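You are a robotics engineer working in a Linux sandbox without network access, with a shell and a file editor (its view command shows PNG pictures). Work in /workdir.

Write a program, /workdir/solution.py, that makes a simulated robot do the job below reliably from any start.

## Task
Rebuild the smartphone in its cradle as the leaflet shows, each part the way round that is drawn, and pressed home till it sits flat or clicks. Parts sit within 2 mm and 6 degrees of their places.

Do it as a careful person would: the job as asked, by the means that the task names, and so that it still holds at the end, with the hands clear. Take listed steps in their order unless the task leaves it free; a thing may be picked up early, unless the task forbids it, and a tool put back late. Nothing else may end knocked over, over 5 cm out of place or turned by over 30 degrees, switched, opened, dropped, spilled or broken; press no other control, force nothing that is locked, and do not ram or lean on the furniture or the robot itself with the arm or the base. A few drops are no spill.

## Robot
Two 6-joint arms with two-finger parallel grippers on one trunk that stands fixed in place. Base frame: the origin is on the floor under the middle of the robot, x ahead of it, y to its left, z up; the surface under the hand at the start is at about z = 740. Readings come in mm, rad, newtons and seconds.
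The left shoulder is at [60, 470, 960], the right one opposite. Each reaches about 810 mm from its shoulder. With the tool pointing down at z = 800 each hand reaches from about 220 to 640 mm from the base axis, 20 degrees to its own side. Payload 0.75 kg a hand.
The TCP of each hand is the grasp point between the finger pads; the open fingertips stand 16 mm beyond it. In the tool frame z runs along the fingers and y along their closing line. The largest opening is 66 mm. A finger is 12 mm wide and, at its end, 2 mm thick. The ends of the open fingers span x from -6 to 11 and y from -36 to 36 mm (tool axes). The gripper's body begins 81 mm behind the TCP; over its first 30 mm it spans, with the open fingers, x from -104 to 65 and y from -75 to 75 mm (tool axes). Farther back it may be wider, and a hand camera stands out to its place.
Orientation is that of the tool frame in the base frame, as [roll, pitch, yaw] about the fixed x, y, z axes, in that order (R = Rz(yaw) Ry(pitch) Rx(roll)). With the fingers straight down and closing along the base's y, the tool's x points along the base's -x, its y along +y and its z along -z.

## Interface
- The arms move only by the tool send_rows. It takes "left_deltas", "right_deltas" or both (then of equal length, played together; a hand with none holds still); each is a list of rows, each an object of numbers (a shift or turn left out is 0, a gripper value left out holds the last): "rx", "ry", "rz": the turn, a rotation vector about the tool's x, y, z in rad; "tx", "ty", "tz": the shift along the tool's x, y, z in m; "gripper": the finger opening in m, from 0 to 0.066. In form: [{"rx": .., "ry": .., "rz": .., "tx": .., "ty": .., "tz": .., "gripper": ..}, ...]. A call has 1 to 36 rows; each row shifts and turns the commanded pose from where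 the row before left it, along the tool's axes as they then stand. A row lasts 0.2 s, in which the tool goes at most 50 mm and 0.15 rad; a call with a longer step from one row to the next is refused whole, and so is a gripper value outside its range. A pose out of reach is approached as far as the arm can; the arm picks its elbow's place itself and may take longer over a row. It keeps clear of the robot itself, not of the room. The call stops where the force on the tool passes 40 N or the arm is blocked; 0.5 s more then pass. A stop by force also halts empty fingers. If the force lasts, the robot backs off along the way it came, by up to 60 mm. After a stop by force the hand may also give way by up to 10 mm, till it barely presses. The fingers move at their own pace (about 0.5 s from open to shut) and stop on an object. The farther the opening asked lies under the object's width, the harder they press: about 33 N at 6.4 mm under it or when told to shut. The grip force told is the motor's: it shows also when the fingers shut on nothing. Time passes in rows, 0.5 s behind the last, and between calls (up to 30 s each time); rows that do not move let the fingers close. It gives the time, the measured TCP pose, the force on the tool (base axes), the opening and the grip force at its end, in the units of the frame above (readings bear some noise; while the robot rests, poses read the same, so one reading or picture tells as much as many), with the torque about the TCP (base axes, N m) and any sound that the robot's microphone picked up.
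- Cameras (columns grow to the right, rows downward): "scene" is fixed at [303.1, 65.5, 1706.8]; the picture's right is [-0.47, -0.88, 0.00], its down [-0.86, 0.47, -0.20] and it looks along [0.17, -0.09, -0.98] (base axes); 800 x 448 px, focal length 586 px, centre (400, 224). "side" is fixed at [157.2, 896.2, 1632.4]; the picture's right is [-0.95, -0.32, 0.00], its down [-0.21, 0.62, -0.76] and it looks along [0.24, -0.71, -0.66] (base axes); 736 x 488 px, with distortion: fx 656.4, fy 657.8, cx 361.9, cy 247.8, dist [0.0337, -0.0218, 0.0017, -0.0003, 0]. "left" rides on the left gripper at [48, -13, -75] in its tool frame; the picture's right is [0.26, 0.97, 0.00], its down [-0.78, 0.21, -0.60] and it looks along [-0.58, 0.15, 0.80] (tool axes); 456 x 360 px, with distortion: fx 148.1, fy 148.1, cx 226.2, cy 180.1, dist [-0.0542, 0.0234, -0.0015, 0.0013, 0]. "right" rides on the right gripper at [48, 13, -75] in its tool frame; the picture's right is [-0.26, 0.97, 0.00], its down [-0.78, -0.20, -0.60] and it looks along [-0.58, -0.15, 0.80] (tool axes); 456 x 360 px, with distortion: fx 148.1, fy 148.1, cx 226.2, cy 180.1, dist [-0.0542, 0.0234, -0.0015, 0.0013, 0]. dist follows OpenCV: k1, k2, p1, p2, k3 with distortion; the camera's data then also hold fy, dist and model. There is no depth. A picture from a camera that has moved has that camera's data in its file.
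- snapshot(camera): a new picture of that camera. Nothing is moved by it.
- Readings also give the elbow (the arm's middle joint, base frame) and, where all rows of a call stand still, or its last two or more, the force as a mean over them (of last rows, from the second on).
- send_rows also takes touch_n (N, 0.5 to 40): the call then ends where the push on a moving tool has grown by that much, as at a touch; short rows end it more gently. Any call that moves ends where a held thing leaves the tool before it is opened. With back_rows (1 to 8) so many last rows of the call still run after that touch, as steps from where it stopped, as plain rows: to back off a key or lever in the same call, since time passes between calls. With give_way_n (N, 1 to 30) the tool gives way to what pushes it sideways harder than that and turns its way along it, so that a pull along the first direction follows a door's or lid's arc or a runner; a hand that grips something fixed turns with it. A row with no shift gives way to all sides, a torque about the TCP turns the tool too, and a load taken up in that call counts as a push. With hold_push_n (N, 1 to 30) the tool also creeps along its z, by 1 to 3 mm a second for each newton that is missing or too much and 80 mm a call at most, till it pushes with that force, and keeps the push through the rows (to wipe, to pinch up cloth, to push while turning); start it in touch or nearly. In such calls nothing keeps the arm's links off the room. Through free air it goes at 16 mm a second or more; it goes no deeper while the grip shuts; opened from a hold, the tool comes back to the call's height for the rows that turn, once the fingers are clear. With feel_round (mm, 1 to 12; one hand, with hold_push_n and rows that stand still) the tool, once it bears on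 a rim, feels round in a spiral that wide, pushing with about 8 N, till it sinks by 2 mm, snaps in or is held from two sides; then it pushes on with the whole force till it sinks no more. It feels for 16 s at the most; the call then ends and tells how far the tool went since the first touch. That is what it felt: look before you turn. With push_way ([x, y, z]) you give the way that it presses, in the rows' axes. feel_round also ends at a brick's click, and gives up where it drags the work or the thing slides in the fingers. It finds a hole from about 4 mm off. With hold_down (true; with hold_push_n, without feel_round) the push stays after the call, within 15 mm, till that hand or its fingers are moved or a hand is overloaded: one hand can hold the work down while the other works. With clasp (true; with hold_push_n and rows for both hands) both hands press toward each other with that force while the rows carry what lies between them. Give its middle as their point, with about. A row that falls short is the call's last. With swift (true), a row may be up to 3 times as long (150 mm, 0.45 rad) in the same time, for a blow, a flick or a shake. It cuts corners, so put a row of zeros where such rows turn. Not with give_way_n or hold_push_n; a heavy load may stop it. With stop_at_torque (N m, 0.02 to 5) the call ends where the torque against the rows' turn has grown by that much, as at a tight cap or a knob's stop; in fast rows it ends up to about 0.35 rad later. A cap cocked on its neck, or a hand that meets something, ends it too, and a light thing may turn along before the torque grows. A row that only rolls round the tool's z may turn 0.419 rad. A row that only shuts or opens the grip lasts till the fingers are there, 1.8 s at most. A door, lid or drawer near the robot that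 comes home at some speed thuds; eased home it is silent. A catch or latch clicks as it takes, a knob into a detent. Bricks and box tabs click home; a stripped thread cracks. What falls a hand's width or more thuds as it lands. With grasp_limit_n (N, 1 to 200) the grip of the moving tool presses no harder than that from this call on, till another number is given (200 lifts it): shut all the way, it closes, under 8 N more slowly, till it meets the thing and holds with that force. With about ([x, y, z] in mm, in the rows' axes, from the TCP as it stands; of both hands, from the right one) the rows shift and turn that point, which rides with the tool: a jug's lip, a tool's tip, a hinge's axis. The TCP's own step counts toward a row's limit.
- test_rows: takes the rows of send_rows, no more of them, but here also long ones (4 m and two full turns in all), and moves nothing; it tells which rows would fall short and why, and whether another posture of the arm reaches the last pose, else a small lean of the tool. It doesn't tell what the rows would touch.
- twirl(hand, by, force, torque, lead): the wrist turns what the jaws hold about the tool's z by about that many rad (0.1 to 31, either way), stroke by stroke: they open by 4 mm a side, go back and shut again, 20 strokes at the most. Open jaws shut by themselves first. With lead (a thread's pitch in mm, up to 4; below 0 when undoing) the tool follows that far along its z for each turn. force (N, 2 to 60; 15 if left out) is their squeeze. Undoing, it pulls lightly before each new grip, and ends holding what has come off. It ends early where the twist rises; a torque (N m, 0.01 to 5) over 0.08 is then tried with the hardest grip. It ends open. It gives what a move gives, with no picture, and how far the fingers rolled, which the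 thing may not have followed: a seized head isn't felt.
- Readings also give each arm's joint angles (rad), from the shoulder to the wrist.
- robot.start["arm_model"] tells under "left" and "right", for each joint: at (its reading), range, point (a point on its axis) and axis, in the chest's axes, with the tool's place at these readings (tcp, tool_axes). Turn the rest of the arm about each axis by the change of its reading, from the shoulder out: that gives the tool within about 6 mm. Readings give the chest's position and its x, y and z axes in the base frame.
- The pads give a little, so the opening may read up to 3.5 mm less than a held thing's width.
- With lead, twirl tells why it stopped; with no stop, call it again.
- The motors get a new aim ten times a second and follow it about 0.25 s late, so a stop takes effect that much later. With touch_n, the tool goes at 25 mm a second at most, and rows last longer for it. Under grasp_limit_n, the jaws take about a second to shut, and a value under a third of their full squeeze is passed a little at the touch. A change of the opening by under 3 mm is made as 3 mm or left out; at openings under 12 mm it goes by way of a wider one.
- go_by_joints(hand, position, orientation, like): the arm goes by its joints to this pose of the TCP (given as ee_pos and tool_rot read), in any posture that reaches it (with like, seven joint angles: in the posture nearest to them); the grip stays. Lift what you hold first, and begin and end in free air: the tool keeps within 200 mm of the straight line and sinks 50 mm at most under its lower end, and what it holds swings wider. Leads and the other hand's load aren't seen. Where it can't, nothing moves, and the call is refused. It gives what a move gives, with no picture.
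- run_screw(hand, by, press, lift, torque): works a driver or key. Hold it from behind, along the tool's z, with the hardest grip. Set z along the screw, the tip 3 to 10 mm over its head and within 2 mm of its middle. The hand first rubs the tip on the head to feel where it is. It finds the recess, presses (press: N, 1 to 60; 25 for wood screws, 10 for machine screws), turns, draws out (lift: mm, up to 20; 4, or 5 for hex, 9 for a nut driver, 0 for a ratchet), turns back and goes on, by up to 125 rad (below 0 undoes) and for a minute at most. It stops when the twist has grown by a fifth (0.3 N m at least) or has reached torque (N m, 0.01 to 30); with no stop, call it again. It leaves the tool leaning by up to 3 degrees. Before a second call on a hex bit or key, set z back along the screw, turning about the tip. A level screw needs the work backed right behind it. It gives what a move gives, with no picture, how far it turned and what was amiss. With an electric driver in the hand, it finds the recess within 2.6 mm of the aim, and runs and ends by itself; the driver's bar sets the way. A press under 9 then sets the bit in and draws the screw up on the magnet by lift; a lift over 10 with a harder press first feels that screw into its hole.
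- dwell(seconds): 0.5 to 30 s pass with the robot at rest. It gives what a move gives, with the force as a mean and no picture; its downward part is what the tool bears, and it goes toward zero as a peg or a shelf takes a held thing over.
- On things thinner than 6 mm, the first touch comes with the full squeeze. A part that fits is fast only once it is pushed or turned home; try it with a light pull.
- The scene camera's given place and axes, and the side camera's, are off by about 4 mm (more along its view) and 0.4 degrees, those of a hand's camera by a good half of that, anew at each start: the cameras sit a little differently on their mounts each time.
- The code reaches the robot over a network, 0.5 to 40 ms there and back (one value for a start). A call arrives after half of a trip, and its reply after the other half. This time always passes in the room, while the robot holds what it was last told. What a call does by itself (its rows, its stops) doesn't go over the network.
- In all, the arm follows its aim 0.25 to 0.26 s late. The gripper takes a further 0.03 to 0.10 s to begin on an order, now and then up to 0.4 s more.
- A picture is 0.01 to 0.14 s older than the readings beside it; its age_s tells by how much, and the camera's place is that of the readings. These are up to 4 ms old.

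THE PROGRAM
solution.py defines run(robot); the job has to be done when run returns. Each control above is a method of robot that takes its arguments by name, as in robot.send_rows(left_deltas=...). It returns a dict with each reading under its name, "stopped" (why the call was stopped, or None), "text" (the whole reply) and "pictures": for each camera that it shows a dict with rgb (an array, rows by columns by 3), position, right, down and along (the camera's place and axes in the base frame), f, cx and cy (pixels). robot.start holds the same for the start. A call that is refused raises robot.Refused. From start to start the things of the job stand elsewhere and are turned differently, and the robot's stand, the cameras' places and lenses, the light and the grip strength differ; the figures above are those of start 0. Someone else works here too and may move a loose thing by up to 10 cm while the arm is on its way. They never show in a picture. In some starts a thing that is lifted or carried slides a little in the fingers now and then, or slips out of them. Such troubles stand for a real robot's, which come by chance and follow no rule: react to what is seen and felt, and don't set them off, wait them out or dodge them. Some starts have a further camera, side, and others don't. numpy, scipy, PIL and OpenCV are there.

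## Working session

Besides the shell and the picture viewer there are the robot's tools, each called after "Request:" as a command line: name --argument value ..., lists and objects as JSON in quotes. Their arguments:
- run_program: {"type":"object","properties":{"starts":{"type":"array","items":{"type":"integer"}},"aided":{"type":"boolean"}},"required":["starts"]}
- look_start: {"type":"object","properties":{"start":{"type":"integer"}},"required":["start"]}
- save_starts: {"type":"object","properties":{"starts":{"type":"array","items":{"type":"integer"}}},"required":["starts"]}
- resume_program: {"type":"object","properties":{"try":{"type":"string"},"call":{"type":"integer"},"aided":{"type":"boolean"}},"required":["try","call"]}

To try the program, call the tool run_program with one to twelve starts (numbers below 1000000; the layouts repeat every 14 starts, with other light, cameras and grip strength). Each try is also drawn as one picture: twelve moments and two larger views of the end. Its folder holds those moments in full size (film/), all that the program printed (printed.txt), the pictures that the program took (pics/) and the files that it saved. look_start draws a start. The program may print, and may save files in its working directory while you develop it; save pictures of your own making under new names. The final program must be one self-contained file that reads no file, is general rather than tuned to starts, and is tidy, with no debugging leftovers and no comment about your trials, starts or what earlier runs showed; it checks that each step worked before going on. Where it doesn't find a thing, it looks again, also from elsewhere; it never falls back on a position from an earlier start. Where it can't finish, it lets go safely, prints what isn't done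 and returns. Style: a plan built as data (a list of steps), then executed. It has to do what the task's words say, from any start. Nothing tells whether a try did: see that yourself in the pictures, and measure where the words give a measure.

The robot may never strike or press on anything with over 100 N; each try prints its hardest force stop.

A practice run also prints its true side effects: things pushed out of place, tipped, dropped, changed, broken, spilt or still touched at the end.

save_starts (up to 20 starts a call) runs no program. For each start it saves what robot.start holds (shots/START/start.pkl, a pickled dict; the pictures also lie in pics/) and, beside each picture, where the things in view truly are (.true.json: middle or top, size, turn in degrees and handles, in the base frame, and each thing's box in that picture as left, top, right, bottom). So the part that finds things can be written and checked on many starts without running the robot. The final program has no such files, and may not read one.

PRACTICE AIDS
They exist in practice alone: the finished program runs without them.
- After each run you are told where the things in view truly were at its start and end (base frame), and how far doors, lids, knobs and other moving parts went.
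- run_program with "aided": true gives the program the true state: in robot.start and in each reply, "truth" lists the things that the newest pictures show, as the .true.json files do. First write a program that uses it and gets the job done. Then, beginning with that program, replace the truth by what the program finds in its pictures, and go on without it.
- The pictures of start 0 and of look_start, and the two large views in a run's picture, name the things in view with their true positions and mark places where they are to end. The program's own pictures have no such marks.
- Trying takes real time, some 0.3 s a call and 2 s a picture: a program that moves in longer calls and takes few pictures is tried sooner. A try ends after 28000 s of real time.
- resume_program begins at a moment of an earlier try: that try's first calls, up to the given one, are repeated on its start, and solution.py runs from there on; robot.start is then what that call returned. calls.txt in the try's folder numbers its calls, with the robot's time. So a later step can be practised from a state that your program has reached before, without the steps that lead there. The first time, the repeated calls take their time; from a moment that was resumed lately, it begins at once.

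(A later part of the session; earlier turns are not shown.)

```bash
cd /workdir && cat src/e_sight.py src/z_debug.py build.py
```

```text
# ------------------------------------------------------------------------------------------------ sight

WORK_DEPTH = 690.


def tones(colours):
    """Colours in terms in which a change of the light is a mere shift."""
    bright = np.maximum(colours[..., :1], 0)
    return np.concatenate([.5 * np.log((bright + 30) / 200), 2 * colours[..., 1:] / (bright + 50)], -1)


class Sight:
    """Measures and finds things in the pictures of the hand cameras."""

    def __init__(self, robot, belief):
        self.robot, self.belief = robot, belief

    def bodies(self, names, seen_from=None):
        return [(SHAPES[name], self.belief.pose(name, seen_from)) for name in names]

    def others(self, but):
        return [name for name in self.belief.local if name in SHAPES and name not in but]

    def fingers(self, arm):
        return finger_shape(arm.opening), self.belief.pose(arm.tool, arm.camera)

    def picture(self, arm):
        taken = self.robot.snapshot(camera=arm.hand)['pictures'][arm.hand]
        log_picture(self, arm, taken)  #D
        return Picture(taken, arm.blur)

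    def match(self, arm, picture, name, alone=False):
        """Fits a thing, with all that lies on it, to a picture."""
        T, J = self.belief.locate(name, arm.camera)
        prior = J @ self.belief.cov @ J.T + np.diag(np.square(spread(.06, .1, .001, .001)))
        names = [] if name == arm.tool else [name] if alone else self.belief.family(name)
        still = self.bodies(self.others(names), arm.camera) + [(TABLE, self.belief.pose(None, arm.camera))]
        moving, still = (self.bodies(names, arm.camera), still + [self.fingers(arm)]) if names else ([self.fingers(arm)], still)
        size = np.abs(moving[0][0].corners[:, :2]).max()
        doubt = np.sqrt(np.diag(prior) @ np.square([1, 1, .3, .3 * size, .3 * size, size])) * picture.focal[0] / np.linalg.norm(T[:3, 3])
        steps = (3, 1.7, 1, 1) if doubt > 2.5 else (1.7, 1, 1) if doubt > 1 else (1, 1)
        shift, information, template = align(picture, moving, still, T, prior, steps)
        return template, (J, prior, shift, information)

    def accept(self, arm, name, template, finding):
        likeness, support = template.likeness(), template.support()
        log_match(arm, name, template, finding, likeness, support)  #D
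        if likeness < .55 or support < .3:
            return False
        self.belief.learn(*finding)
        if likeness > .7:
            arm.blur = float(np.sqrt(np.clip(arm.blur ** 2 + template.softer, .3, 2.5)))
        return True

    def see(self, arm, picture, name, alone=False):
        """Tells whether a thing shows where it is believed to be, and takes in its exact pose if so."""
        return self.accept(arm, name, *self.match(arm, picture, name, alone))

    def relief(self, x, y, half, pitch, but):
        """A function that gives the height of the known things under points, for a square around (x, y)."""
        bodies = [(TABLE, np.eye(4))] + self.bodies(self.others(but))
        heights = from_above(bodies, x, y, half, pitch)[2]

        def height_under(points):
            cells = np.clip(np.round((np.asarray(points)[..., :2] - (x, y)) / pitch).astype(int) + len(heights) // 2, 0, len(heights) - 1)
            return heights[cells[..., 1], cells[..., 0]]
        return height_under

    def candidates(self, arm, picture, name, centre, radius, yaws, count):
        """Level poses around centre at which the picture is more like the thing's top view than like the known things."""
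        family = self.belief.family(name)
        bodies, camera = self.bodies(family, name), self.belief.pose(arm.camera)
        corners = np.vstack([apply(T, shape.corners) for shape, T in bodies])
        half, plane = np.hypot(*corners[:, :2].T).max() + 1, centre[2] + .6 * corners[:, 2].max()
        pitch = max(half / 45, .8 * (camera[2, 3] - plane) / picture.focal[0])
        behind, drawn, _ = from_above([(TABLE, np.eye(4))] + self.bodies(self.others(family)), *centre[:2], radius + half, pitch)
        steps = (np.arange(len(behind)) - len(behind) // 2) * pitch
        x, y = np.meshgrid(steps + centre[0], steps + centre[1])
        points = apply(inv(camera), np.c_[x.ravel(), y.ravel(), np.full(x.size, plane)])
        colours, inside = picture.sample(points, 1)
        hidden = grow(raster([self.fingers(arm)], -2, -2, .02, 200, 200)[0] > 0, 2)
        cells = np.clip(np.round((points[:, :2] / np.maximum(points[:, 2:], 1) + 2) / .02), 0, 199).astype(int)
        inside = (inside & ~hidden[cells[:, 1], cells[:, 0]]).reshape(x.shape) & (drawn > .99) & (x < WORK_DEPTH)
        if inside.sum() < 100:
            return []
        image, behind = tones(colours.reshape(behind.shape)), tones(behind)
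        expected = tones(np.array([colour_of(paint) for paint in ('table', 'mat')]))
        plain = inside & (np.linalg.norm(behind[..., None, :] - expected, axis=3).min(2) < .02)
        for limit in (9, .5, .25, .15):
            like = plain & (np.linalg.norm(image - behind, axis=2) < limit)
            image -= np.median((image - behind)[like], axis=0) if like.any() else 0
        strange = np.minimum(np.square(image - behind).sum(2), .15)
        layers = np.float32(np.dstack([strange - np.square(image).sum(2), 2 * image, -np.ones(x.shape)]) * inside[..., None])
        found = []
        for yaw in yaws:
            colours, known, _ = from_above([(shape, flat(yaw=yaw) @ T) for shape, T in bodies], 0, 0, half, pitch)
            pattern = tones(colours / np.maximum(known, .1)[..., None])
            pattern = np.float32(np.dstack([np.ones(known.shape), pattern, np.square(pattern).sum(2)]) * (known > .99)[..., None])
            score = sum(cv2.matchTemplate(layers[..., k], pattern[..., k], cv2.TM_CCORR) for k in range(5)) / pattern[..., 0].sum()
            for _ in range(count):
                _, best, _, at = cv2.minMaxLoc(score)
                found.append((best, *(centre[:2] + (np.array(at) - len(score) // 2) * pitch), yaw))
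                cv2.circle(score, at, 6, -9, -1)
        kept = []
        for score, x, y, yaw in sorted(found, reverse=True):
            if score > .002 and all(np.hypot(x - a, y - b) > 5 * pitch or np.cos(yaw - c) < .9 for a, b, c in kept):
                kept.append((x, y, yaw))
                if len(kept) <= count: note('     rough %.3f' % score, np.round([x, y, np.degrees(yaw)]), level=3)  #D
        return [flat(x, y, centre[2], yaw) for x, y, yaw in kept[:count]]

    def search(self, arm, picture, name, centre, radius, yaws, sigma):
        """Looks for a thing around a point; takes in the best match, or else leaves the belief as it is."""
        belief, loose = self.belief, name in PARTS
        before = dict(belief.local), dict(belief.parent), belief.cov.copy()
        poses = self.candidates(arm, picture, name, np.array(centre, float), radius, yaws, 4)
        if loose:
            poses = self.resting(arm, name, poses, centre, radius)
        results = []
        for pose in poses:
            belief.put(name, None, pose, sigma)
            template, finding = self.match(arm, picture, name)
            results.append((template.likeness() + template.support(), pose, template, finding))
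            note('   candidate', name, pose[:3, 3], np.degrees(yaw_of(pose)).round(), '%.2f %.2f' % (template.likeness(), template.support()), level=2)  #D
            if results[-1][0] > 1.4:
                break
        if results:
            _, pose, template, finding = max(results, key=lambda result: result[0])
            belief.put(name, None, pose, sigma)
            if template.support() > .42 and self.accept(arm, name, template, finding):
                return True
        belief.local, belief.parent, belief.cov = before
        return False

    def resting(self, arm, name, poses, centre, radius):
        """Moves poses along the line of sight onto what lies under them, and leaves out those that other parts take up."""
        (length, width, height), eye = PARTS[name].size, self.belief.pose(arm.camera)[:3, 3]
        height_under = self.relief(*centre[:2], radius + 100, 2, self.belief.family(name))
        kept = []
        for pose in poses:
            z = np.median(height_under(apply(pose, at_height(np.vstack([rect(length * s, width * s) for s in (.1, .3, .5)]), 0))))
            x, y, _ = eye + (pose[:3, 3] - eye) * (eye[2] - z - .6 * height) / (eye[2] - pose[2, 3] - .6 * height)
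            taken = [other for other in self.others([name, 'screen frame', 'main board']) if other in PARTS
                     and np.hypot(*(self.belief.pose(other)[:2, 3] - (x, y))) < 7]
            if z > TABLE_Z - 5 and not taken:
                kept.append(flat(x, y, z, yaw_of(pose)))
        return kept
# ---- development harness
import traceback, io
LOG, PANELS, VERBOSE, TRACE = [], [], 1, open('trace.txt', 'w') if os.path.basename(os.getcwd()) not in ('workdir', 'src') else io.StringIO()
def note(*a, level=1):
    print(*a, file=TRACE, flush=True)
    if level <= VERBOSE: print(*a)
def log_picture(sight, arm, taken):
    b = sight.belief
    LOG.append(dict(tag=str(arm.time), cam=arm.hand, pic=taken, read=arm.reply, opening=arm.opening, blur=arm.blur, parents=dict(b.parent),
                    poses={n: b.pose(n, arm.camera) for n in b.local}, world=b.pose(arm.camera)))
    note(f'  picture {len(LOG) - 1} t={arm.time}', level=2)
def panel(tpl, scale):
    if tpl.empty: return np.zeros((20, 60, 3), np.uint8)
    B = np.linalg.inv(RGB_TO_YCC).T; h, w = tpl.size
    x, y = np.meshgrid(tpl.low[0] + tpl.pitch * np.arange(w), tpl.low[1] + tpl.pitch * np.arange(h))
    raw = tpl.picture.sample(np.c_[x.ravel(), y.ravel(), np.ones(h * w)] * 100, 1)[0].reshape(h, w, 3) @ B
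    mod = tpl.palette[tpl.label] @ B; mod[tpl.at] = tpl.model @ B
    return np.hstack([cv2.resize(np.clip(a, 0, 255).astype(np.uint8)[::-1, ::-1, ::-1], None, fx=scale, fy=scale, interpolation=cv2.INTER_CUBIC) for a in (raw, mod)])
def log_match(arm, name, tpl, finding, likeness, support):
    import dbg
    J, prior, shift, information = finding
    note(f'   see {arm.hand[0]} {name:15s} like {likeness:.2f} sup {support:.2f} shift', shift[:3], (shift[3:] * 1e3).round(), 'chi %.1f' % np.sqrt(shift @ np.linalg.solve(prior, shift)), 'blur %.2f' % arm.blur,
         level=1 if likeness < .6 or support < .35 else 2)
    if name in PARTS and (max(tpl.size) < 130 or name in ('back cover',) or likeness < .6) or likeness < .6:
        PANELS.append(dbg.label(panel(tpl, 1 if max(tpl.size) > 130 else 2), f'{len(LOG) - 1} {name[:6]} {likeness:.2f} {support:.2f}'))
class Counted:
    def __init__(self, robot, count=0): self._robot, self.count, self.start, self.Refused, self.truth = robot, count, robot.start, robot.Refused, None
    def __getattr__(self, name):
        def call(**k):
            self.count += 1
            r = getattr(self._robot, name)(**k)
            if r.get('truth'): self.truth = r['truth']
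            return r
        return call
def checkpoint(job, tag):
    robot = job.robot
    state = dict(belief=vars(job.belief), arms=[{k: v for k, v in vars(a).items() if k not in ('robot', 'belief')} for a in job.arms],
                 job={k: v for k, v in vars(job).items() if k not in ('robot', 'belief', 'arms', 'sight')}, count=robot.count)
    pickle.dump(state, open(f'ck_{robot.count}.pkl', 'wb'))
    told = ''
    for t in robot.truth or []:
        if t['name'].replace('flat ', '').startswith(tag.partition(' ')[2]): told = f"truth {t['centre']} yaw {t['yaw']} tilt {t['tilt']} {t['foot_top_z']}"
    note('CK', robot.count, tag, 't=%.0f' % max(a.time for a in job.arms), told, level=0 if not tag.startswith('held') else 1)
    if tag == STOP: raise KeyboardInterrupt
def restore(robot, path):
    state = pickle.load(open(path, 'rb'))
    job = Job.__new__(Job); job.robot = Counted(robot, state['count']); job.belief = Belief(); vars(job.belief).update(state['belief']); vars(job).update(state['job'])
    job.arms = []
    for d in state['arms']:
        a = Arm.__new__(Arm); vars(a).update(d, robot=job.robot, belief=job.belief); job.arms.append(a)
    job.sight = Sight(job.robot, job.belief)
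    return job
def experiment(job):
    for action, *names in PLAN:
        if action is Job.survey and 'cradle' in job.belief.local: continue
        action(job, *names)
        if action is Job.survey:
            for n in ('cradle', *MATS, 'back cover'): note(n, untwist(job.belief.pose(n)) * (1, 1, 1, 57.3, 57.3, 57.3), level=0)
            checkpoint(job, 'survey')
RESUME = STOP = None
def run(robot):
    import dbg
    t0 = time.process_time()
    job = restore(robot, RESUME) if RESUME else Job(Counted(robot))
    try: experiment(job)
    except KeyboardInterrupt: pass
    except Exception: note(traceback.format_exc()[-1200:], level=0)
    finally:
        pickle.dump(LOG, open('log.pkl', 'wb'))
        for i in range(0, len(PANELS), 40): cv2.imwrite(f'fits{i // 40}.png', dbg.sheet(PANELS[i:i + 40]))
        note('END calls', job.robot.count, 'pictures', len(LOG), 'cpu %.0f' % (time.process_time() - t0), level=0)
"""python3 build.py [debug] [resume=runs/X/ck_N.pkl] [stop='done battery'] [exp=file] [v=1] [out=solution.py]"""
import sys,glob,re
args=dict(a.partition('=')[::2] for a in sys.argv[1:])
files=sorted(glob.glob('/workdir/src/[a-y]_*.py'))
text='\n\n'.join(open(f).read() for f in files)
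if 'debug' in args:
    text+='\n\n'+open('/workdir/src/z_debug.py').read()
    if 'resume' in args: text+=f"\nRESUME={('/workdir/'+args['resume'])!r}\n"
    if 'stop' in args: text+=f"\nSTOP={args['stop']!r}\n"
    if 'v' in args: text+=f"\nVERBOSE={args['v']}\n"
    if 'exp' in args: text+='\n'+open(args['exp']).read()
else:
    text=''.join(l for l in text.splitlines(True) if not l.rstrip().endswith('#D'))
    text=re.sub(r'\n\n\n(?=    )','\n\n',text)
open(args.get('out','/workdir/solution.py'),'w').write(text)
compile(text,'solution','exec')
```

```bash
cd /workdir && cat src/f_job.py
```

```text
# ------------------------------------------------------------------------------------------------ the job

LEANS = np.radians([36, 28, 20, 10])
CEILING = 790.
PARKING = {hand: flat(370, 340 * side, 900) @ leaning(0, .35) for hand, side in SIDE.items()}
FINGER_POINTS = np.array([(x + k * grown_x, y + k * grown_y, 16.6 - k * 31.6)
                          for k in (0, .05, .1, .16, .23, .3, .4, .6, 1)
                          for x, grown_x in ((-1.5, -8), (3.5, 0), (8.4, 7.4)) for y, grown_y in ((.1, 2.7), (1.5, 11.45))])

# pose: the tool in the part's axes.  across: how wide the part is between the fingers.
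Grip = namedtuple('Grip', 'pose across cost')
# goal: where the part is set down on the way, or None if it goes to its seat, with this tilt.
Leg = namedtuple('Leg', 'cost arm grip goal tilt')


class Unfinished(Exception):
    pass


def seat_of(name):
    return flat(*PARTS[name].seat)


def outline_of(name):
    length, width, _ = PARTS[name].size
    return at_height(rect(length, width), 0)


def grips_for(name, lowest_bite=-np.inf):
    (length, width, _), bite = PARTS[name].size, max(PARTS[name].bite, lowest_bite)
    for quarter, (rank, lean) in product(range(4), enumerate(LEANS)):
        across = length if quarter % 2 else width
        if across <= 60:
            yield Grip(leaning(quarter * np.pi / 2, lean, bite), across, [.5, 0, 1, 4][rank])


def entry(name, side, tilt):
    """The part's pose from its seat as it enters: the corner toward the arm goes first, a little inside its place."""
    (length, width, _), rim = PARTS[name].size, PARTS[name].rim
    corner = np.array([-length / 2, side * width / 2, 0])
    pitch, roll = np.maximum(tilt, abs(rim) * 1.1 / np.array([length, width]))
    R = turn([-side * roll, -pitch, 0])
    return pose_of(R, corner - R @ corner - rim * 1.3 * np.sign(corner))


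def intrusion(T, opening, height_under):
    """How deep the fingers or the hand would reach into things at this pose."""
    points = np.vstack([(FINGER_POINTS + (0, opening / 2, 0)) * (1, side, 1) for side in (-1, 1)])
    points, hand = apply(T, points), apply(T, HAND_OUTLINE[:-2])
    return max((height_under(points) - points[:, 2]).max(), TABLE_Z + 26 - hand[:, 2].min(), 0)


class Job:
    def __init__(self, robot):
        self.robot, self.belief = robot, Belief()
        self.arms = [Arm(robot, self.belief, hand) for hand in SIDE]
        self.sight = Sight(robot, self.belief)
        self.seated, self.out = [], None

    # ---------------------------------------------------------------- getting about

    def held_by(self, arm):
        return [name for name in PARTS if self.belief.parent.get(name) == arm.tool]

    def park(self, arm):
        arm.send(arm.through(arm.way_to(PARKING[arm.hand], CEILING + 20)))
        self.out = None

    def go(self, arm, T, **options):
        """Brings a hand over the work to a pose, once the other one is out of the way."""
        for other in self.arms:
            if other is not arm and self.out in (other.hand, 'both'):
                self.park(other)
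        self.out = arm.hand
        load = [apply(self.belief.local[name], outline_of(name)) for name in self.held_by(arm)]
        far = np.hypot(*(apply(T, TIP) - arm.tip())[:2]) > 25 or np.abs(arm.angles_for(T) - arm.angles).max() > .3
        arm.run_in(T, way=arm.way_to(raised(T, 8), CEILING, load) if far else [], **options)

    def look_from(self, arm, x, y, z):
        views = [flat(x, y, z) @ leaning(heading * SIDE[arm.hand], lean) for lean in (.6, .4) for heading in (0, -.3, -1.2, .5)]
        self.go(arm, next((T for T in views if arm.reaches(T)), views[0]), opening=66)
        return self.sight.picture(arm)

    # ---------------------------------------------------------------- finding things

    def survey(self):
        """Measures the fingers in the hand cameras, and finds the cradle, the mats and the back cover."""
        left, right = self.arms
        for arm in self.arms:
            picture = Picture(self.robot.start['pictures'][arm.hand])
            picture.image[..., 1:] = 0
            self.belief.learn(*self.sight.match(arm, picture, arm.tool)[1])
        self.out = 'both'
        self.belief.put('cradle', None, flat(540, 20, TABLE_Z + 6), spread(30, .1, .0005, .1))
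        self.find_fixture(left, 'cradle', 540, 20)
        self.find_fixture(left, 'wide mat', 500, 220)
        self.belief.put('back cover', None, flat(500, 230, TABLE_Z), spread(50, 5, .1, 1))
        self.find('back cover')
        self.find_fixture(right, 'module mat', 500, -180)

    def find_fixture(self, arm, name, x, y):
        sigma = spread(10, .2, .001, .1)
        if name in MATS:
            self.belief.put(name, None, flat(x, y, TABLE_Z + MAT_HEIGHT), sigma)
            for part in PARTS:
                if PARTS[part].mat == name:
                    self.belief.put(part, name, flat(*PARTS[part].stand, STAND_HEIGHT), spread(.5, .15, .004, .01))
        for dx, dy in ((-25, 0), (-60, 50), (-60, -50), (-100, 0)):
            picture = self.look_from(arm, x + dx, y + dy + 40 * SIDE[arm.hand] * (name == 'cradle'), 870)
            if self.sight.search(arm, picture, name, (x, y, TABLE_Z + 6), 140, np.radians(np.arange(-32, 33, 4)), sigma):
                self.sight.see(arm, picture, name)
                self.sight.see(arm, picture, arm.tool)
                return
        raise Unfinished(f'the {name} was not found')

    def find(self, name):
        """Looks for a part around where it was last believed to be, then further and further off."""
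        large = max(PARTS[name].size) > 50
        (x, y), z, step = self.belief.pose(name)[:2, 3], *((870, 130) if large else (805, 80))
        places = {(np.clip(x + i * step, 400, 560), np.clip(y + j * step, -380, 420)) for i, j in product(range(-1, 2), range(-2, 3))}
        for px, py in sorted(places, key=lambda place: np.hypot((4 if large else 1) * (place[0] - x), place[1] - y)):
            arm = self.arms[int(py < 0)]
            picture = self.look_from(arm, px - 15, py, z)
            self.take_bearings(arm, picture, name)
            yaws = np.radians(np.arange(0, 360, 8 if large else 15))
            if self.sight.search(arm, picture, name, (px, py, TABLE_Z + 4), 1.5 * step, yaws, spread(4, 2.5, .05, .15)):
                return
        raise Unfinished(f'the {name} was not found')

    def take_bearings(self, arm, picture, but=None):
        """Measures the nearest of the large things, which tells where the camera is."""
        known = [name for name in ('cradle', *MATS) if name in self.belief.local]
        self.sight.see(arm, picture, min(known, key=lambda name: np.linalg.norm(self.belief.pose(name)[:3, 3] - arm.tip())))

    def check(self, arm, name):
        """Takes a picture and measures a part in it, and what it lies on or goes onto."""
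        picture = self.sight.picture(arm)
        self.take_bearings(arm, picture)
        for host in ('screen frame', 'main board'):
            if host in self.seated and np.linalg.norm(self.belief.pose(host)[:3, 3] - arm.tip()) < 110:
                self.sight.see(arm, picture, host)
        seen = self.sight.see(arm, picture, name)
        note('   OFFSET', name, self.offset(name) * (1, 1, 1, 1e3, 1e3, 1e3), level=1 if np.abs(self.offset(name)).max() < 10 else 3)  #D
        return seen

    def offset(self, name):
        return untwist(inv(seat_of(name)) @ self.belief.pose(name, PARTS[name].host))

    # ---------------------------------------------------------------- choosing how to carry

    def ways_in(self, name, grips):
        """For each arm and grip, the least tilt at which it can bring the part to its seat."""
        seat = self.belief.pose(PARTS[name].host) @ seat_of(name)
        height_under = self.sight.relief(*seat[:2, 3], 70, .5, self.belief.family(name))
        for arm, grip in product(self.arms, grips):
            across_x = abs(grip.pose[0, 1]) > .7
            for degrees in range(0, 27, 2):
                tilt = np.radians([degrees, 0] if across_x else [0, degrees])
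                T = seat @ entry(name, SIDE[arm.hand], tilt) @ grip.pose
                if arm.reaches(T) and arm.reaches(raised(T, 40)):
                    crowding = intrusion(T, grip.across + 1, height_under)
                    yield Leg(grip.cost + .5 * degrees + 2 * crowding + 3 * (not arm.reaches(T, .06)), arm, grip, None, tilt)
                    break

    def next_leg(self, name):
        """The best way to take a part to its seat, or else to a free spot from which another grip can take it on."""
        here, family = self.belief.pose(name), self.belief.family(name)
        height_under = self.sight.relief(*here[:2, 3], 70, .5, family)
        on_stand = self.belief.parent[name] == PARTS[name].mat is not None

        def pick_cost(arm, grip):
            T = here @ grip.pose
            reached = arm.reaches(T, .015) and arm.reaches(raised(T, 40))
            return 2 * intrusion(T, min(grip.across + 4, 66), height_under) if reached else np.inf

        grips = list(grips_for(name, -np.inf if on_stand else .3))
        legs = [leg._replace(cost=leg.cost + pick_cost(leg.arm, leg.grip)) for leg in self.ways_in(name, grips)]
        direct = min(legs, key=lambda leg: leg.cost, default=Leg(np.inf, *[None] * 4))
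        onward = sorted(self.ways_in(name, list(grips_for(name, .3))), key=lambda leg: leg.cost)
        picks = [(grip.cost + pick_cost(arm, grip), arm, grip) for arm, grip in product(self.arms, grips)]
        picks = sorted((pick for pick in picks if pick[0] < np.inf), key=lambda pick: pick[0])
        for second in onward[:4]:
            for spot in self.free_spots(name) if second.cost + 6 < direct.cost else ():
                if second.arm.reaches(spot @ second.grip.pose, .1):
                    for cost, arm, grip in picks[:6]:
                        if cost + second.cost + 6 < direct.cost and arm.reaches(spot @ grip.pose, .05):
                            return Leg(cost, arm, grip, spot, None)
        if direct.cost == np.inf:
            raise Unfinished(f'the {name} is out of reach')
        return direct

    def free_spots(self, name):
        """Poses on the table or a mat, between the arms, with room for the part and the fingers."""
        length, width, _ = PARTS[name].size
        height_under = self.sight.relief(430, 0, 260, 2, self.belief.family(name))
        grid = np.array([(x, y, 0) for x, y in product(np.linspace(-.5, .5, 25), repeat=2)])
        room = grid * (length + (16 if length > 60 else 36), width + 36, 0)
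        places = product(range(380, 481, 20), range(-140, 141, 20), np.radians([0, -30, 30, -60, 60, -90, 90]))
        for x, y, yaw in sorted(places, key=lambda p: np.hypot(p[0] - 410, p[1]) + 60 * abs(p[2])):
            heights = height_under(apply(flat(x, y, 0, yaw), room))
            if np.ptp(heights) < 1.5 and heights.mean() < TABLE_Z + MAT_HEIGHT + 2:
                yield flat(x, y, heights.mean(), yaw)

    # ---------------------------------------------------------------- carrying

    def pick(self, arm, name, grip):
        """Takes a part; tells whether it is in the hand."""
        belief, height = self.belief, PARTS[name].size[2]
        planned = belief.pose(name)
        height_under = self.sight.relief(*planned[:2, 3], 70, .5, belief.family(name))
        openings = np.minimum(grip.across + np.array([12, 8, 4]), 66)
        opening = min(openings, key=lambda o: round(intrusion(planned @ grip.pose, o + 2, height_under)))
        self.go(arm, raised(planned @ grip.pose, height + 22), opening=min(grip.across + 30, 66))
        if not self.check(arm, name):
            self.find(name)
            return False
        arm.settle(raised(belief.pose(name) @ grip.pose, height + 4), 1.5, 1.5, tries=3)
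        if not self.check(arm, name):
            return False
        arm.grip(opening, rest=0)
        T = belief.pose(name) @ grip.pose
        arm.settle(raised(T, height + 3), 1., 1.5, tries=3)
        if not arm.settle(T, 1., .6, rise=height + 3):
            note('   unsettled pick')  #D
        arm.grip(0, rest=3)
        note('   shut', apply(T, TIP) - arm.tip(), 'width', arm.opening, 'of', grip.across)  #D
        if not -3.5 < arm.opening - grip.across < 1.5:
            arm.grip(opening)
            arm.rise(25)
            belief.loosen(name, spread(3, 1, .05, .2))
            return False
        belief.hand_over(name, arm.tool, spread(.7, .4, .02, .02))
        arm.rise(25, pace=.5)
        return True

    def let_go(self, arm, name, onto):
        self.belief.hand_over(name, onto, spread(.5, .5, .03, .02))
        arm.grip(arm.opening + 5)
        arm.rise(14, pace=.5)

    def set_down(self, arm, name, spot):
        def goal():
            return spot @ inv(self.belief.local[name])

        self.go(arm, raised(goal(), 12))
        self.check(arm, name)
        arm.run_in(raised(goal(), 4))
        arm.run_in(raised(goal(), -2), learn=0)
        self.let_go(arm, name, None)
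        x, y, _ = self.belief.local[name][:3, 3]
        self.belief.put(name, None, flat(x, y, spot[2, 3], yaw_of(self.belief.local[name])), spread(2, .3, .003, .06))
        self.check(arm, name)

    def insert(self, arm, name, tilt):
        """Lowers a part corner first into its place, draws it up against the rim, and lets it go."""
        part, side = PARTS[name], SIDE[arm.hand]

        def goal():
            return self.belief.pose(part.host) @ seat_of(name) @ entry(name, side, tilt) @ inv(self.belief.local[name])

        self.go(arm, raised(goal(), 16))
        self.belief.loosen(name, spread(.5, .3, .02, .02))
        self.check(arm, name)
        arm.settle(raised(goal(), 8), 1., 1.5, tries=3)
        self.check(arm, name)
        arm.settle(raised(goal(), 4), .6, 1., rise=6, tries=4)
        arm.run_in(raised(goal(), -2), learn=0)
        note('   down', self.offset(name) * (1, 1, 1, 1e3, 1e3, 1e3), 'corner', self.corner(name, side))  #D
        if part.rim:
            way = part.rim * self.belief.pose(part.host)[:3, :3] @ (-1, side, 0)
            path = [arm.angles_for(pose_of(None, way * by) @ raised(arm.pose(), -2)) for by in (1, 2.5)]
            arm.send([aim + share * arm.bracing(1.5 * way - (0, 0, 1.5)) for aim, share in zip(arm.through(path), (.6, 1))], rest=2)
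            note('   drag', self.offset(name) * (1, 1, 1, 1e3, 1e3, 1e3), 'corner', self.corner(name, side), 'F', arm.force)  #D
            arm.send([arm.angles + arm.sag], rest=0)
            note('   ease', self.offset(name) * (1, 1, 1, 1e3, 1e3, 1e3), 'corner', self.corner(name, side), 'F', arm.force)  #D
        self.let_go(arm, name, part.host)
        self.belief.put(name, part.host, seat_of(name), spread(1, .7, .05, .04))
        self.check(arm, name)

    def corner(self, name, side):  #D
        c = np.array([-PARTS[name].size[0] / 2, side * PARTS[name].size[1] / 2, 0])  #D
        return apply(twist(self.offset(name)), c) - c  #D

    # ---------------------------------------------------------------- pressing

    def press(self, name):
        part, belief = PARTS[name], self.belief

        def touch(arm, lean):
            top = apply(belief.pose(name), (0, 0, part.size[2]))
            away = top - SHOULDER[arm.hand]
            return flat(*top) @ leaning(np.arctan2(away[1], away[0]) + .35 * SIDE[arm.hand], lean)

        arm, lean = min(product(self.arms, np.radians([30, 36, 42])),
                        key=lambda c: max(c[0].angles_for(touch(*c))[1], 1.02) + .1 * c[1] + .03 * (c[0].hand != self.out))
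        self.go(arm, raised(touch(arm, lean), 8), opening=0)
        T = touch(arm, lean)
        arm.settle(raised(T, 2), 1., 1.2, rise=6, tries=4)
        arm.clicked = False
        for attempt in range(2):
            arm.run_in(raised(T, -1), rise=6, learn=0)
            touching, down = arm.aim, arm.bracing(np.array([0, 0, -1.]))
            for force in (8, 14, 20, 27):
                arm.send([touching + force * down], rest=2)
                note(f'   push {force}', apply(T, TIP) - arm.tip(), 'F', arm.force, 'aim1 %.3f' % arm.aim[1], arm.clicked)  #D
                if arm.clicked:
                    break
            arm.send([touching], rest=0)
            if arm.clicked or attempt:
                break
            way = arm.read[:3, :3].T @ (0, 0, -1.)
            arm.call([{}] * 3, hold_push_n=10, feel_round=2, push_way=way.tolist())
            note('   rubbed', apply(T, TIP) - arm.tip(), arm.clicked)  #D
            if arm.clicked:
                break
        arm.rise(14, pace=.5, opening=min(min(part.size[:2]) + 20, 66))
        if arm.clicked:
            belief.put(name, part.host, seat_of(name), spread(.2, .1, .002, .005))
        self.check(arm, name)
        return arm.clicked

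    # ---------------------------------------------------------------- steps

    def fit(self, name):
        for _ in range(5):
            leg = self.next_leg(name)
            note('LEG', name, leg.arm.hand, 'cost %.1f' % leg.cost, 'heading %.0f' % np.degrees(yaw_of(leg.grip.pose)), 'lean %.0f' % np.degrees(np.arcsin(leg.grip.pose[2, 0])), 'tilt', None if leg.tilt is None else np.degrees(leg.tilt), None if leg.goal is None else untwist(leg.goal)[[0, 1, 2, 5]], level=0)  #D
            if not self.pick(leg.arm, name, leg.grip):
                continue
            if leg.goal is not None:
                self.set_down(leg.arm, name, leg.goal)
                continue
            checkpoint(self, 'held ' + name)  #D
            self.insert(leg.arm, name, leg.tilt)
            checkpoint(self, 'placed ' + name)  #D
            done = name == 'screen frame' or self.press(name)
            note('PRESSED', name, done, level=0)  #D
            self.seated.append(name)
            return
        raise Unfinished(f'the {name} could not be fitted')

    def fit_row(self, *names):
        """Fits parts that lie side by side, the hardest to reach first, so that the hand never leans over a neighbour."""
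        def distance(name):
            seat = self.belief.pose(PARTS[name].host) @ seat_of(name)
            return min(np.linalg.norm(seat[:3, 3] - shoulder) for shoulder in SHOULDER.values())

        for name in sorted(names, key=distance, reverse=True):
            if name not in self.seated:
                self.fit(name)
                checkpoint(self, 'done ' + name)  #D

    def withdraw(self):
        for arm in self.arms:
            if self.out in (arm.hand, 'both'):
                self.park(arm)


PLAN = [
    (Job.survey,),
    (Job.fit_row, 'screen frame'),
    (Job.fit_row, 'earpiece', 'wide camera', 'main camera'),
    (Job.fit_row, 'vibration unit', 'charging socket', 'loudspeaker'),
    (Job.fit_row, 'main board'),
    (Job.fit_row, 'card reader', 'chip shield'),
    (Job.fit_row, 'battery'),
    (Job.fit_row, 'speaker cover', 'board cover'),
    (Job.fit_row, 'back cover'),
    (Job.withdraw,),
]


def run(robot):
    job = Job(robot)
    try:
        for action, *names in PLAN:
            action(job, *names)
    except (Unfinished, robot.Refused) as trouble:
        print('Not finished:', trouble)
```

```bash
cd /workdir; ls runs dev tmp; cat dev/offline.py dev/dbg.py tmp/v.py
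```

```text
dev:
__pycache__
arm0.py
base.py
cam.py
cell.py
core.py
dbg.py
geo.py
kin.py
model.py
offline.py
plot.py
skills.py
vis.py

runs:
002_start5
003_start0
004_start14
005_start14
006_start14
007_start14
008_start14
009_start14
010_start14
011_start14
012_start14
013_start14
014_start14
015_start14
016_start14
017_start14
018_start14
019_start14

tmp:
PG.pkl
a.png
b.png
c.png
f1.py
f2.pkl
f2.py
f3.pkl
f3.py
f4.py
f5.py
g0.py
g1.py
g2.py
g3.py
k1.pkl
k1.py
k2.py
k3.py
mont.py
o1.py
o2.py
p1.py
p2.py
p3.py
p4.py
part_bcov.png
part_ear.png
part_loud.png
part_main.png
part_reader.png
part_scov.png
part_shield.png
part_sock.png
part_vib.png
part_wide.png
reach.py
sol.py
t1.py
t2.py
t3.py
t4.py
v.py
import sys,os,subprocess
subprocess.run('python3 /workdir/build.py debug out=/workdir/tmp/sol.py v=0',shell=True,check=True)
sys.path.insert(0,'/workdir/tmp')
import sol; from sol import *
class FakeArm:
    def __init__(s,l): s.hand=l['cam']; s.tool=s.hand+' tool'; s.camera=s.hand+' camera'; s.opening=l['opening']; s.blur=l['blur']
def scene(l,drop=(),cam=spread(.5,.5,.003,.003)):
    b=Belief(); arm=FakeArm(l)
    b.put(arm.camera,None,l['world'],cam); b.put(arm.tool,arm.camera,l['poses'][arm.tool],spread(.01,.01,1e-4,1e-4))
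    for n,T in l['poses'].items():
        if n in SHAPES and n not in drop:
            p=l['parents'][n]; p=p if p in SHAPES or p==arm.tool else None
            b.put(n,p,inv(l['poses'][p])@T if p else l['world']@T,spread(.3,.2,.003,.003))
    return Sight(None,b),arm,Picture(l['pic'],arm.blur)
from vis import *
def panels(tpl,scale=3,rot=True,which=(0,1,2),D=None):
    if tpl.empty: return np.zeros((20,20,3),np.uint8)
    B=np.linalg.inv(YCC).T; h,w=tpl.size
    x,y=np.meshgrid(tpl.lo[0]+tpl.pitch*np.arange(w),tpl.lo[1]+tpl.pitch*np.arange(h))
    raw=tpl.pic.sample(np.c_[x.ravel(),y.ravel(),np.ones(h*w)],1)[0].reshape(h,w,3)@B
    mod=tpl.palette[tpl.label]@B; mod[tpl.at]=tpl.model@B
    res=np.full((h,w,3),100.); res[tpl.at]=128+2*((tpl.image-tpl.model)@B)*tpl.inside[:,None]
    ims=[np.clip((raw,mod,res)[i],0,255).astype(np.uint8)[...,::-1] for i in which]
    if rot: ims=[a[::-1,::-1] for a in ims]
    return np.hstack([cv2.resize(a,None,fx=scale,fy=scale,interpolation=cv2.INTER_CUBIC) for a in ims])
def stack(ims,axis=0):
    n=max(a.shape[1-axis] for a in ims)
    return np.concatenate([cv2.copyMakeBorder(a,0,(n-a.shape[0])*axis+2,0,(n-a.shape[1])*(1-axis)+2,cv2.BORDER_CONSTANT) for a in ims],axis)
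def sheet(ims,width=1800):
    rows=[[]];x=0
    for a in ims:
        if x+a.shape[1]>width and rows[-1]: rows.append([]);x=0
        rows[-1].append(a);x+=a.shape[1]+2
    return stack([stack(r,1) for r in rows])
def label(im,t):
    im=np.ascontiguousarray(im); cv2.putText(im,str(t),(3,12),0,0.45,(0,0,0),3); cv2.putText(im,str(t),(3,12),0,0.45,(0,255,255),1); return im
import pickle,sys,cv2,numpy as np
def view(log,idx,out,scale=2,cols=2,crop=(0,0,456,360)):
    ims=[]
    for i in idx:
        im=log[i]['pic']['rgb'][crop[1]:crop[3],crop[0]:crop[2],::-1]
        im=cv2.resize(im[::-1,::-1],None,fx=scale,fy=scale,interpolation=cv2.INTER_CUBIC)
        cv2.putText(im,f"{i} {log[i]['tag']}",(3,14),0,0.5,(0,255,255),1)
        ims.append(im)
    while len(ims)%cols: ims.append(ims[0]*0)
    cv2.imwrite(out,np.vstack([np.hstack(ims[i:i+cols]) for i in range(0,len(ims),cols)]))
if __name__=='__main__':
    log=pickle.load(open(sys.argv[1],'rb'))
    view(log,eval(sys.argv[2]),'tmp/a.png',float(sys.argv[3]),int(sys.argv[4]),eval(sys.argv[5]) if len(sys.argv)>5 else (0,0,456,360))
```

View /workdir/start0/pics/000_scene.png

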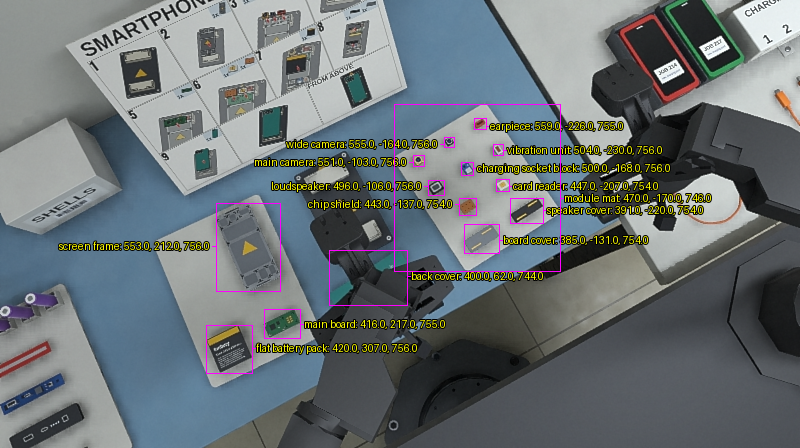

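```bash
cd /workdir && ls runs/019_start14 && cat runs/019_start14/trace.txt | cut -c1-220 | tail -90; python3 -c "
import json
for t in json.load(open('shots/14/pics/000_scene.true.json')): print(t)
" | cut -c1-260
```

```text
calls.txt
ck_25.pkl
ck_35.pkl
ck_66.pkl
ck_78.pkl
ck_97.pkl
film
film.png
fits0.png
log.pkl
pics
printed.txt
solution.py
trace.txt
   run t=67.0 miss [-0.98 -0.06 -0.76] [-3.8   1.6   1.83] F [-6.1 -4.3  2.4] sag [ -0. -10.   1.  -5.  -4.   0.] q [ 0.52  0.7   1.58 -0.44  0.47 -2.34]
  picture 6 t=67.0
   see r module mat      like 0.85 sup 0.73 shift [-0.14  0.02 -0.32] [-1.  1.  0.] chi 1.4 blur 0.55
   see r earpiece        like 0.83 sup 0.82 shift [ 0.04 -0.03 -0.02] [-0.  0.  1.] chi 0.4 blur 0.55
   OFFSET earpiece [ -43.99 -264.07   -9.27    0.93    5.75   48.72]
   run t=69.6 miss [-0.4   0.96 -0.65] [0.27 1.17 0.55] F [-6.1 -4.7  2.3] sag [ 1. -8.  0. -4. -4.  1.] q [ 0.52  0.7   1.59 -0.45  0.46 -2.34]
   run t=71.1 miss [ 0.41  0.62 -0.54] [-0.6   1.04 -1.92] F [-6.7 -3.9  2.9] sag [ 2. -6. -3. -3. -1.  2.] q [ 0.52  0.7   1.59 -0.44  0.46 -2.34]
   run t=72.6 miss [-1.37  0.29 -0.23] [1.73 1.07 1.08] F [-6.  -3.1  1.9] sag [ 3. -8.  2. -3. -4.  2.] q [ 0.52  0.72  1.58 -0.47  0.46 -2.32]
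   run t=74.1 miss [-0.02 -0.79  0.51] [-4.74  0.29  2.6 ] F [-4.7 -4.3  3.7] sag [ 2. -9.  2. -4. -2.  0.] q [ 0.52  0.72  1.58 -0.46  0.45 -2.32]
   shut [-0.28 -0.9   0.57] width 16.8 of 18
   run t=79.9 miss [-2.99  1.85 -0.41] [8.81 7.46 3.37] F [-2.8 -6.5  3.1] sag [  5. -12.   7.   7. -11.  -3.] q [ 1.05  0.79  1.44 -0.6   0.77 -1.7 ]
  picture 7 t=79.9
   see r module mat      like 0.63 sup 0.56 shift [-0.14  1.71  0.45] [-4.  5.  3.] chi 2.6 blur 0.57
   see r earpiece        like 0.84 sup 0.73 shift [0.06 0.11 0.05] [ 0.  1. -1.] chi 0.2 blur 0.57
   OFFSET earpiece [-201.11  -75.88   -9.     -4.11   -5.62  -23.31]
   run t=81.6 miss [0.83 0.44 1.43] [-1.61 -2.51 -7.74] F [-3.8 -7.   3.3] sag [  6. -11.  -1.   7.  -1.   1.] q [ 1.06  0.81  1.45 -0.59  0.74 -1.71]
   run t=83.2 miss [-0.49 -1.06 -2.82] [1.32 4.85 3.02] F [-4.  -8.2  3.5] sag [  6. -11.  -1.   7.  -1.   1.] q [ 1.06  0.81  1.43 -0.6   0.75 -1.69]
  picture 8 t=86.4
   see r module mat      like 0.63 sup 0.55 shift [-0.03  0.    0.25] [-2.  2. -0.] chi 0.8 blur 0.58
   see r earpiece        like 0.89 sup 0.86 shift [-0.05  1.3   0.11] [ 0.  0. -7.] chi 0.4 blur 0.58
   OFFSET earpiece [-204.63  -71.21  -21.25    0.52    5.09  -21.16]
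LEG earpiece left cost 7.5 heading 0 lean 36 tilt [0. 8.] None
   run t=93.2 miss [-1.4   0.95 -2.88] [ 2.3  10.15  3.65] F [-3.6  9.2  2.5] sag [ -1. -10.   7.  -3.  -7.   0.] q [-1.17  0.99  1.02  0.71  1.02  1.66]
  picture 9 t=93.2
   see l module mat      like 0.88 sup 0.72 shift [5.8  9.46 0.83] [ 0.  1. 19.] chi 3.3 blur 0.55
   see l earpiece        like 0.91 sup 0.91 shift [-0.47 -0.5   0.06] [ 0. -0.  5.] chi 2.3 blur 0.56
   OFFSET earpiece [-201.92  -64.28  -21.15    0.57    5.07   -1.15]
   run t=95.1 miss [-0.33  0.03 -0.2 ] [-3.27  0.3  -0.27] F [-4.4  8.4  3.5] sag [ -1. -12.  12.  -2. -11.  -3.] q [-1.16  1.02  1.04  0.72  1.    1.62]
  picture 10 t=95.1
   see l module mat      like 0.83 sup 0.67 shift [-0.25 -0.08  0.09] [-0. -2.  1.] chi 1.3 blur 0.55
   see l earpiece        like 0.79 sup 0.85 shift [-0.2  -0.21  0.07] [ 0. -0.  2.] chi 1.5 blur 0.55
   OFFSET earpiece [-202.18  -64.38  -21.1     0.57    5.02    0.71]
   run t=97.8 miss [-0.05  0.5   1.57] [ 1.67 -2.7  -1.27] F [-5.1  9.2  2.6] sag [ -2. -16.  16.   1. -10.  -4.] q [-1.16  1.02  1.04  0.72  0.99  1.61]
   run t=99.3 miss [ 0.38 -0.16 -0.52] [ 0.79 -3.57  2.12] F [-3.5 10.1  2.8] sag [ -2. -14.  13.   3.  -9.  -6.] q [-1.16  1.01  1.05  0.73  0.99  1.61]
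   run t=100.8 miss [-0.69  0.3  -0.91] [ 0.9  -0.13  0.01] F [-4.3  9.9  3.2] sag [ -3. -14.  16.   5. -10.  -9.] q [-1.16  1.03  1.03  0.73  0.99  1.6 ]
   run t=102.3 miss [-0.88 -0.44 -0.49] [-0.7   0.76 -1.17] F [-3.8  9.4  2.6] sag [ -4. -13.  16.   5. -11.  -9.] q [-1.16  1.03  1.04  0.74  0.99  1.6 ]
   shut [-1.21 -0.36 -0.4 ] width 16.8 of 18
CK 66 held earpiece t=105 truth [393.0, -33.0, 764.0] yaw -89.0 tilt 0 [762.0, 767.0]
   run t=108.1 miss [3.41 0.77 3.83] [  4.39 -12.36  -8.13] F [-9.4 10.2  2.3] sag [ -0. -16.  14.  14. -16.  -1.] q [-0.81  1.13  0.76  0.67  0.78  1.92]
  picture 11 t=108.1
   see l cradle          like 0.82 sup 0.61 shift [0.14 0.45 0.68] [-0. -1.  2.] chi 1.4 blur 0.55
   see l screen frame    like 0.81 sup 0.53 shift [0.   0.03 0.22] [1. 3. 0.] chi 1.3 blur 0.55
   see l earpiece        like 0.81 sup 0.79 shift [0.38 0.35 0.06] [ -1.  -3. -11.] chi 0.7 blur 0.55
   OFFSET earpiece [  -2.05   -2.19   13.43 -145.19 -103.34   -4.08]
   run t=109.9 miss [-0.06  0.83 -0.11] [-4.    4.95 10.53] F [-8.6  8.2  2.5] sag [  0. -15.  10.   9. -10.  -6.] q [-0.81  1.15  0.74  0.68  0.78  1.92]
  picture 12 t=109.9
   see l cradle          like 0.79 sup 0.57 shift [-0.05  0.27  0.21] [ 1.  2. -2.] chi 2.1 blur 0.55
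   see l screen frame    like 0.80 sup 0.54 shift [-0.01  0.06  0.12] [ 2.  2. -0.] chi 1.1 blur 0.55
   see l earpiece        like 0.76 sup 0.75 shift [ 0.04  0.12 -0.07] [ 2. -1. -0.] chi 0.9 blur 0.55
   OFFSET earpiece [   1.37   -1.99    9.79 -137.43 -117.99  -10.07]
   run t=111.7 miss [ 0.66 -0.07 -0.03] [ 1.78 -1.08 -1.38] F [-7.5  7.6  2.4] sag [  0. -12.   6.   9.  -8.  -2.] q [-0.81  1.16  0.73  0.67  0.79  1.92]
   run t=113.2 miss [-0.47  0.17  0.17] [-2.12 -0.29 -1.73] F [-9.4 10.3  3. ] sag [  1. -16.  13.  10. -12.  -4.] q [-0.81  1.17  0.72  0.67  0.8   1.93]
   run t=114.7 miss [-1.03 -1.   -2.17] [-2.55  5.23 -1.57] F [-9.5 11.7  5. ] sag [  1. -16.  13.  10. -12.  -4.] q [-0.81  1.17  0.72  0.68  0.79  1.92]
   down [   2.27   -0.17    1.94 -137.01 -115.34    1.06] corner [ 2.36 -0.3   0.14]
   drag [  -0.85    0.77    1.88 -144.81 -116.37   -0.72] corner [-0.73  0.64  0.01] F [ 16.9 -15.6  -4.8]
   ease [  -0.76    0.33    1.92 -147.13 -116.52   -2.56] corner [-0.62  0.2   0.02] F [ 3.3 -2.6 -1.6]
  picture 13 t=119.8
   see l cradle          like 0.80 sup 0.61 shift [-0.44  0.33 -0.19] [-2. -4. -1.] chi 3.0 blur 0.55
   see l screen frame    like 0.81 sup 0.57 shift [-0.14  0.09  0.08] [ 3.  1. -0.] chi 1.8 blur 0.56
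   see l earpiece        like 0.83 sup 0.78 shift [-0.15 -0.04 -0.22] [37. -5. 14.] chi 0.9 blur 0.55
   OFFSET earpiece [-0.15 -0.03 -0.2  36.8  -4.98 14.28]
CK 78 placed earpiece t=120 truth [595.0, 28.0, 764.0] yaw -90.0 tilt 0 [762.0, 767.0]
   run t=122.7 miss [-1.4  -1.36  0.99] [ 3.67  1.88 -0.33] F [-8.4  9.7  1.7] sag [ -3. -16.   8.   8.  -3.  -2.] q [-0.76  1.07  0.9   0.55  0.6   2.36]
   run t=124.2 miss [ 1.16  0.33 -0.41] [-3.08  1.21  1.59] F [-7.8  8.4  2.5] sag [ -1. -14.   4.   3.  -3.   1.] q [-0.77  1.08  0.89  0.56  0.6   2.36]
   run t=125.8 miss [ 0.    1.58 -1.15] [-3.17  1.51  1.42] F [-2.9  3.   2.5] sag [  0. -16.  11.   4.  -9.  -2.] q [-0.77  1.09  0.88  0.55  0.61  2.37]
   run t=127.3 miss [-0.13  0.01 -0.31] [ 0.06 -3.03 -4.67] F [-9.3  9.9  3.2] sag [  0. -17.  15.   7. -13.  -2.] q [-0.76  1.08  0.88  0.55  0.61  2.36]
   run t=128.8 miss [ 0.23 -0.16 -1.13] [3.36 2.98 7.15] F [-8.2  8.5  3.3] sag [  0. -17.  15.   7. -13.  -2.] q [-0.76  1.08  0.9   0.56  0.59  2.36]
   push 8 [ 0.39 -0.71  0.15] F [-1.7  2.3 13. ] aim1 1.115 False
   push 14 [ 0.62 -1.35  0.18] F [10.9 -8.3 17.7] aim1 1.135 False
   push 20 [ 0.63 -1.82  0.09] F [ 13.6 -10.7  23.2] aim1 1.156 False
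   push 27 [ 0.86 -2.54 -0.06] F [11.6 -7.2 30.8] aim1 1.181 False
NEWS 151.9 ['the left tool went since the first touch: [6.0, 2.7, -3.6]']
   rubbed [-7.65 -1.4   2.3 ] False
   run t=153.4 miss [ 0.55 -2.17  1.85] [-4.91  5.62  1.97] F [-4.2  3.9  9.9] sag [  0. -17.  15.   7. -13.  -2.] q [-0.76  1.08  0.91  0.58  0.59  2.34]
   push 8 [ 1.95 -4.71  3.28] F [-4.8  6.7 27.1] aim1 1.115 False
   push 14 [ 1.32 -7.09  3.15] F [ 4.3 -0.5 17.3] aim1 1.136 False
NEWS 156.7 ['stops so far: 1, the hardest at 40 N', 'stopped in row 3 (left hand): the force on the tool passed its limit at 40 N (the readings are from after the stop); the commanded pose is now the measured one']
   push 20 [ 0.69 -7.35  2.94] F [ 3.1 -2.3  0.4] aim1 1.077 False
NEWS 158.2 ['stops so far: 2, the hardest at 40 N', 'stopped in row 5 (left hand): the force on the tool passed its limit at 40 N (the readings are from after the stop); the commanded pose is now the measured one']
   push 27 [ 2.39 -7.7   3.47] F [-0.5 -0.4  7.4] aim1 1.082 False
NEWS 159.0 ['stops so far: 2, the hardest at 40 N']
NEWS 160.5 ['stops so far: 2, the hardest at 40 N']
  picture 14 t=160.5
   see l cradle          like 0.82 sup 0.60 shift [0.24 0.23 0.25] [-1.  0.  1.] chi 0.9 blur 0.57
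   see l screen frame    like 0.83 sup 0.57 shift [0.09 0.04 0.23] [-0. -1. -0.] chi 1.5 blur 0.55
   see l earpiece        like 0.52 sup 0.19 shift [ 0.09  0.03 -0.02] [-6. -1. -4.] chi 0.6 blur 0.55
   OFFSET earpiece [-0.17 -0.03 -0.21 37.12 -4.66 14.31]
PRESSED earpiece False
CK 97 done earpiece t=160 truth [598.0, 24.0, 761.0] yaw -19.0 tilt 5 [758.0, 764.0]
END calls 97 pictures 15 cpu 5
time_s
things
```

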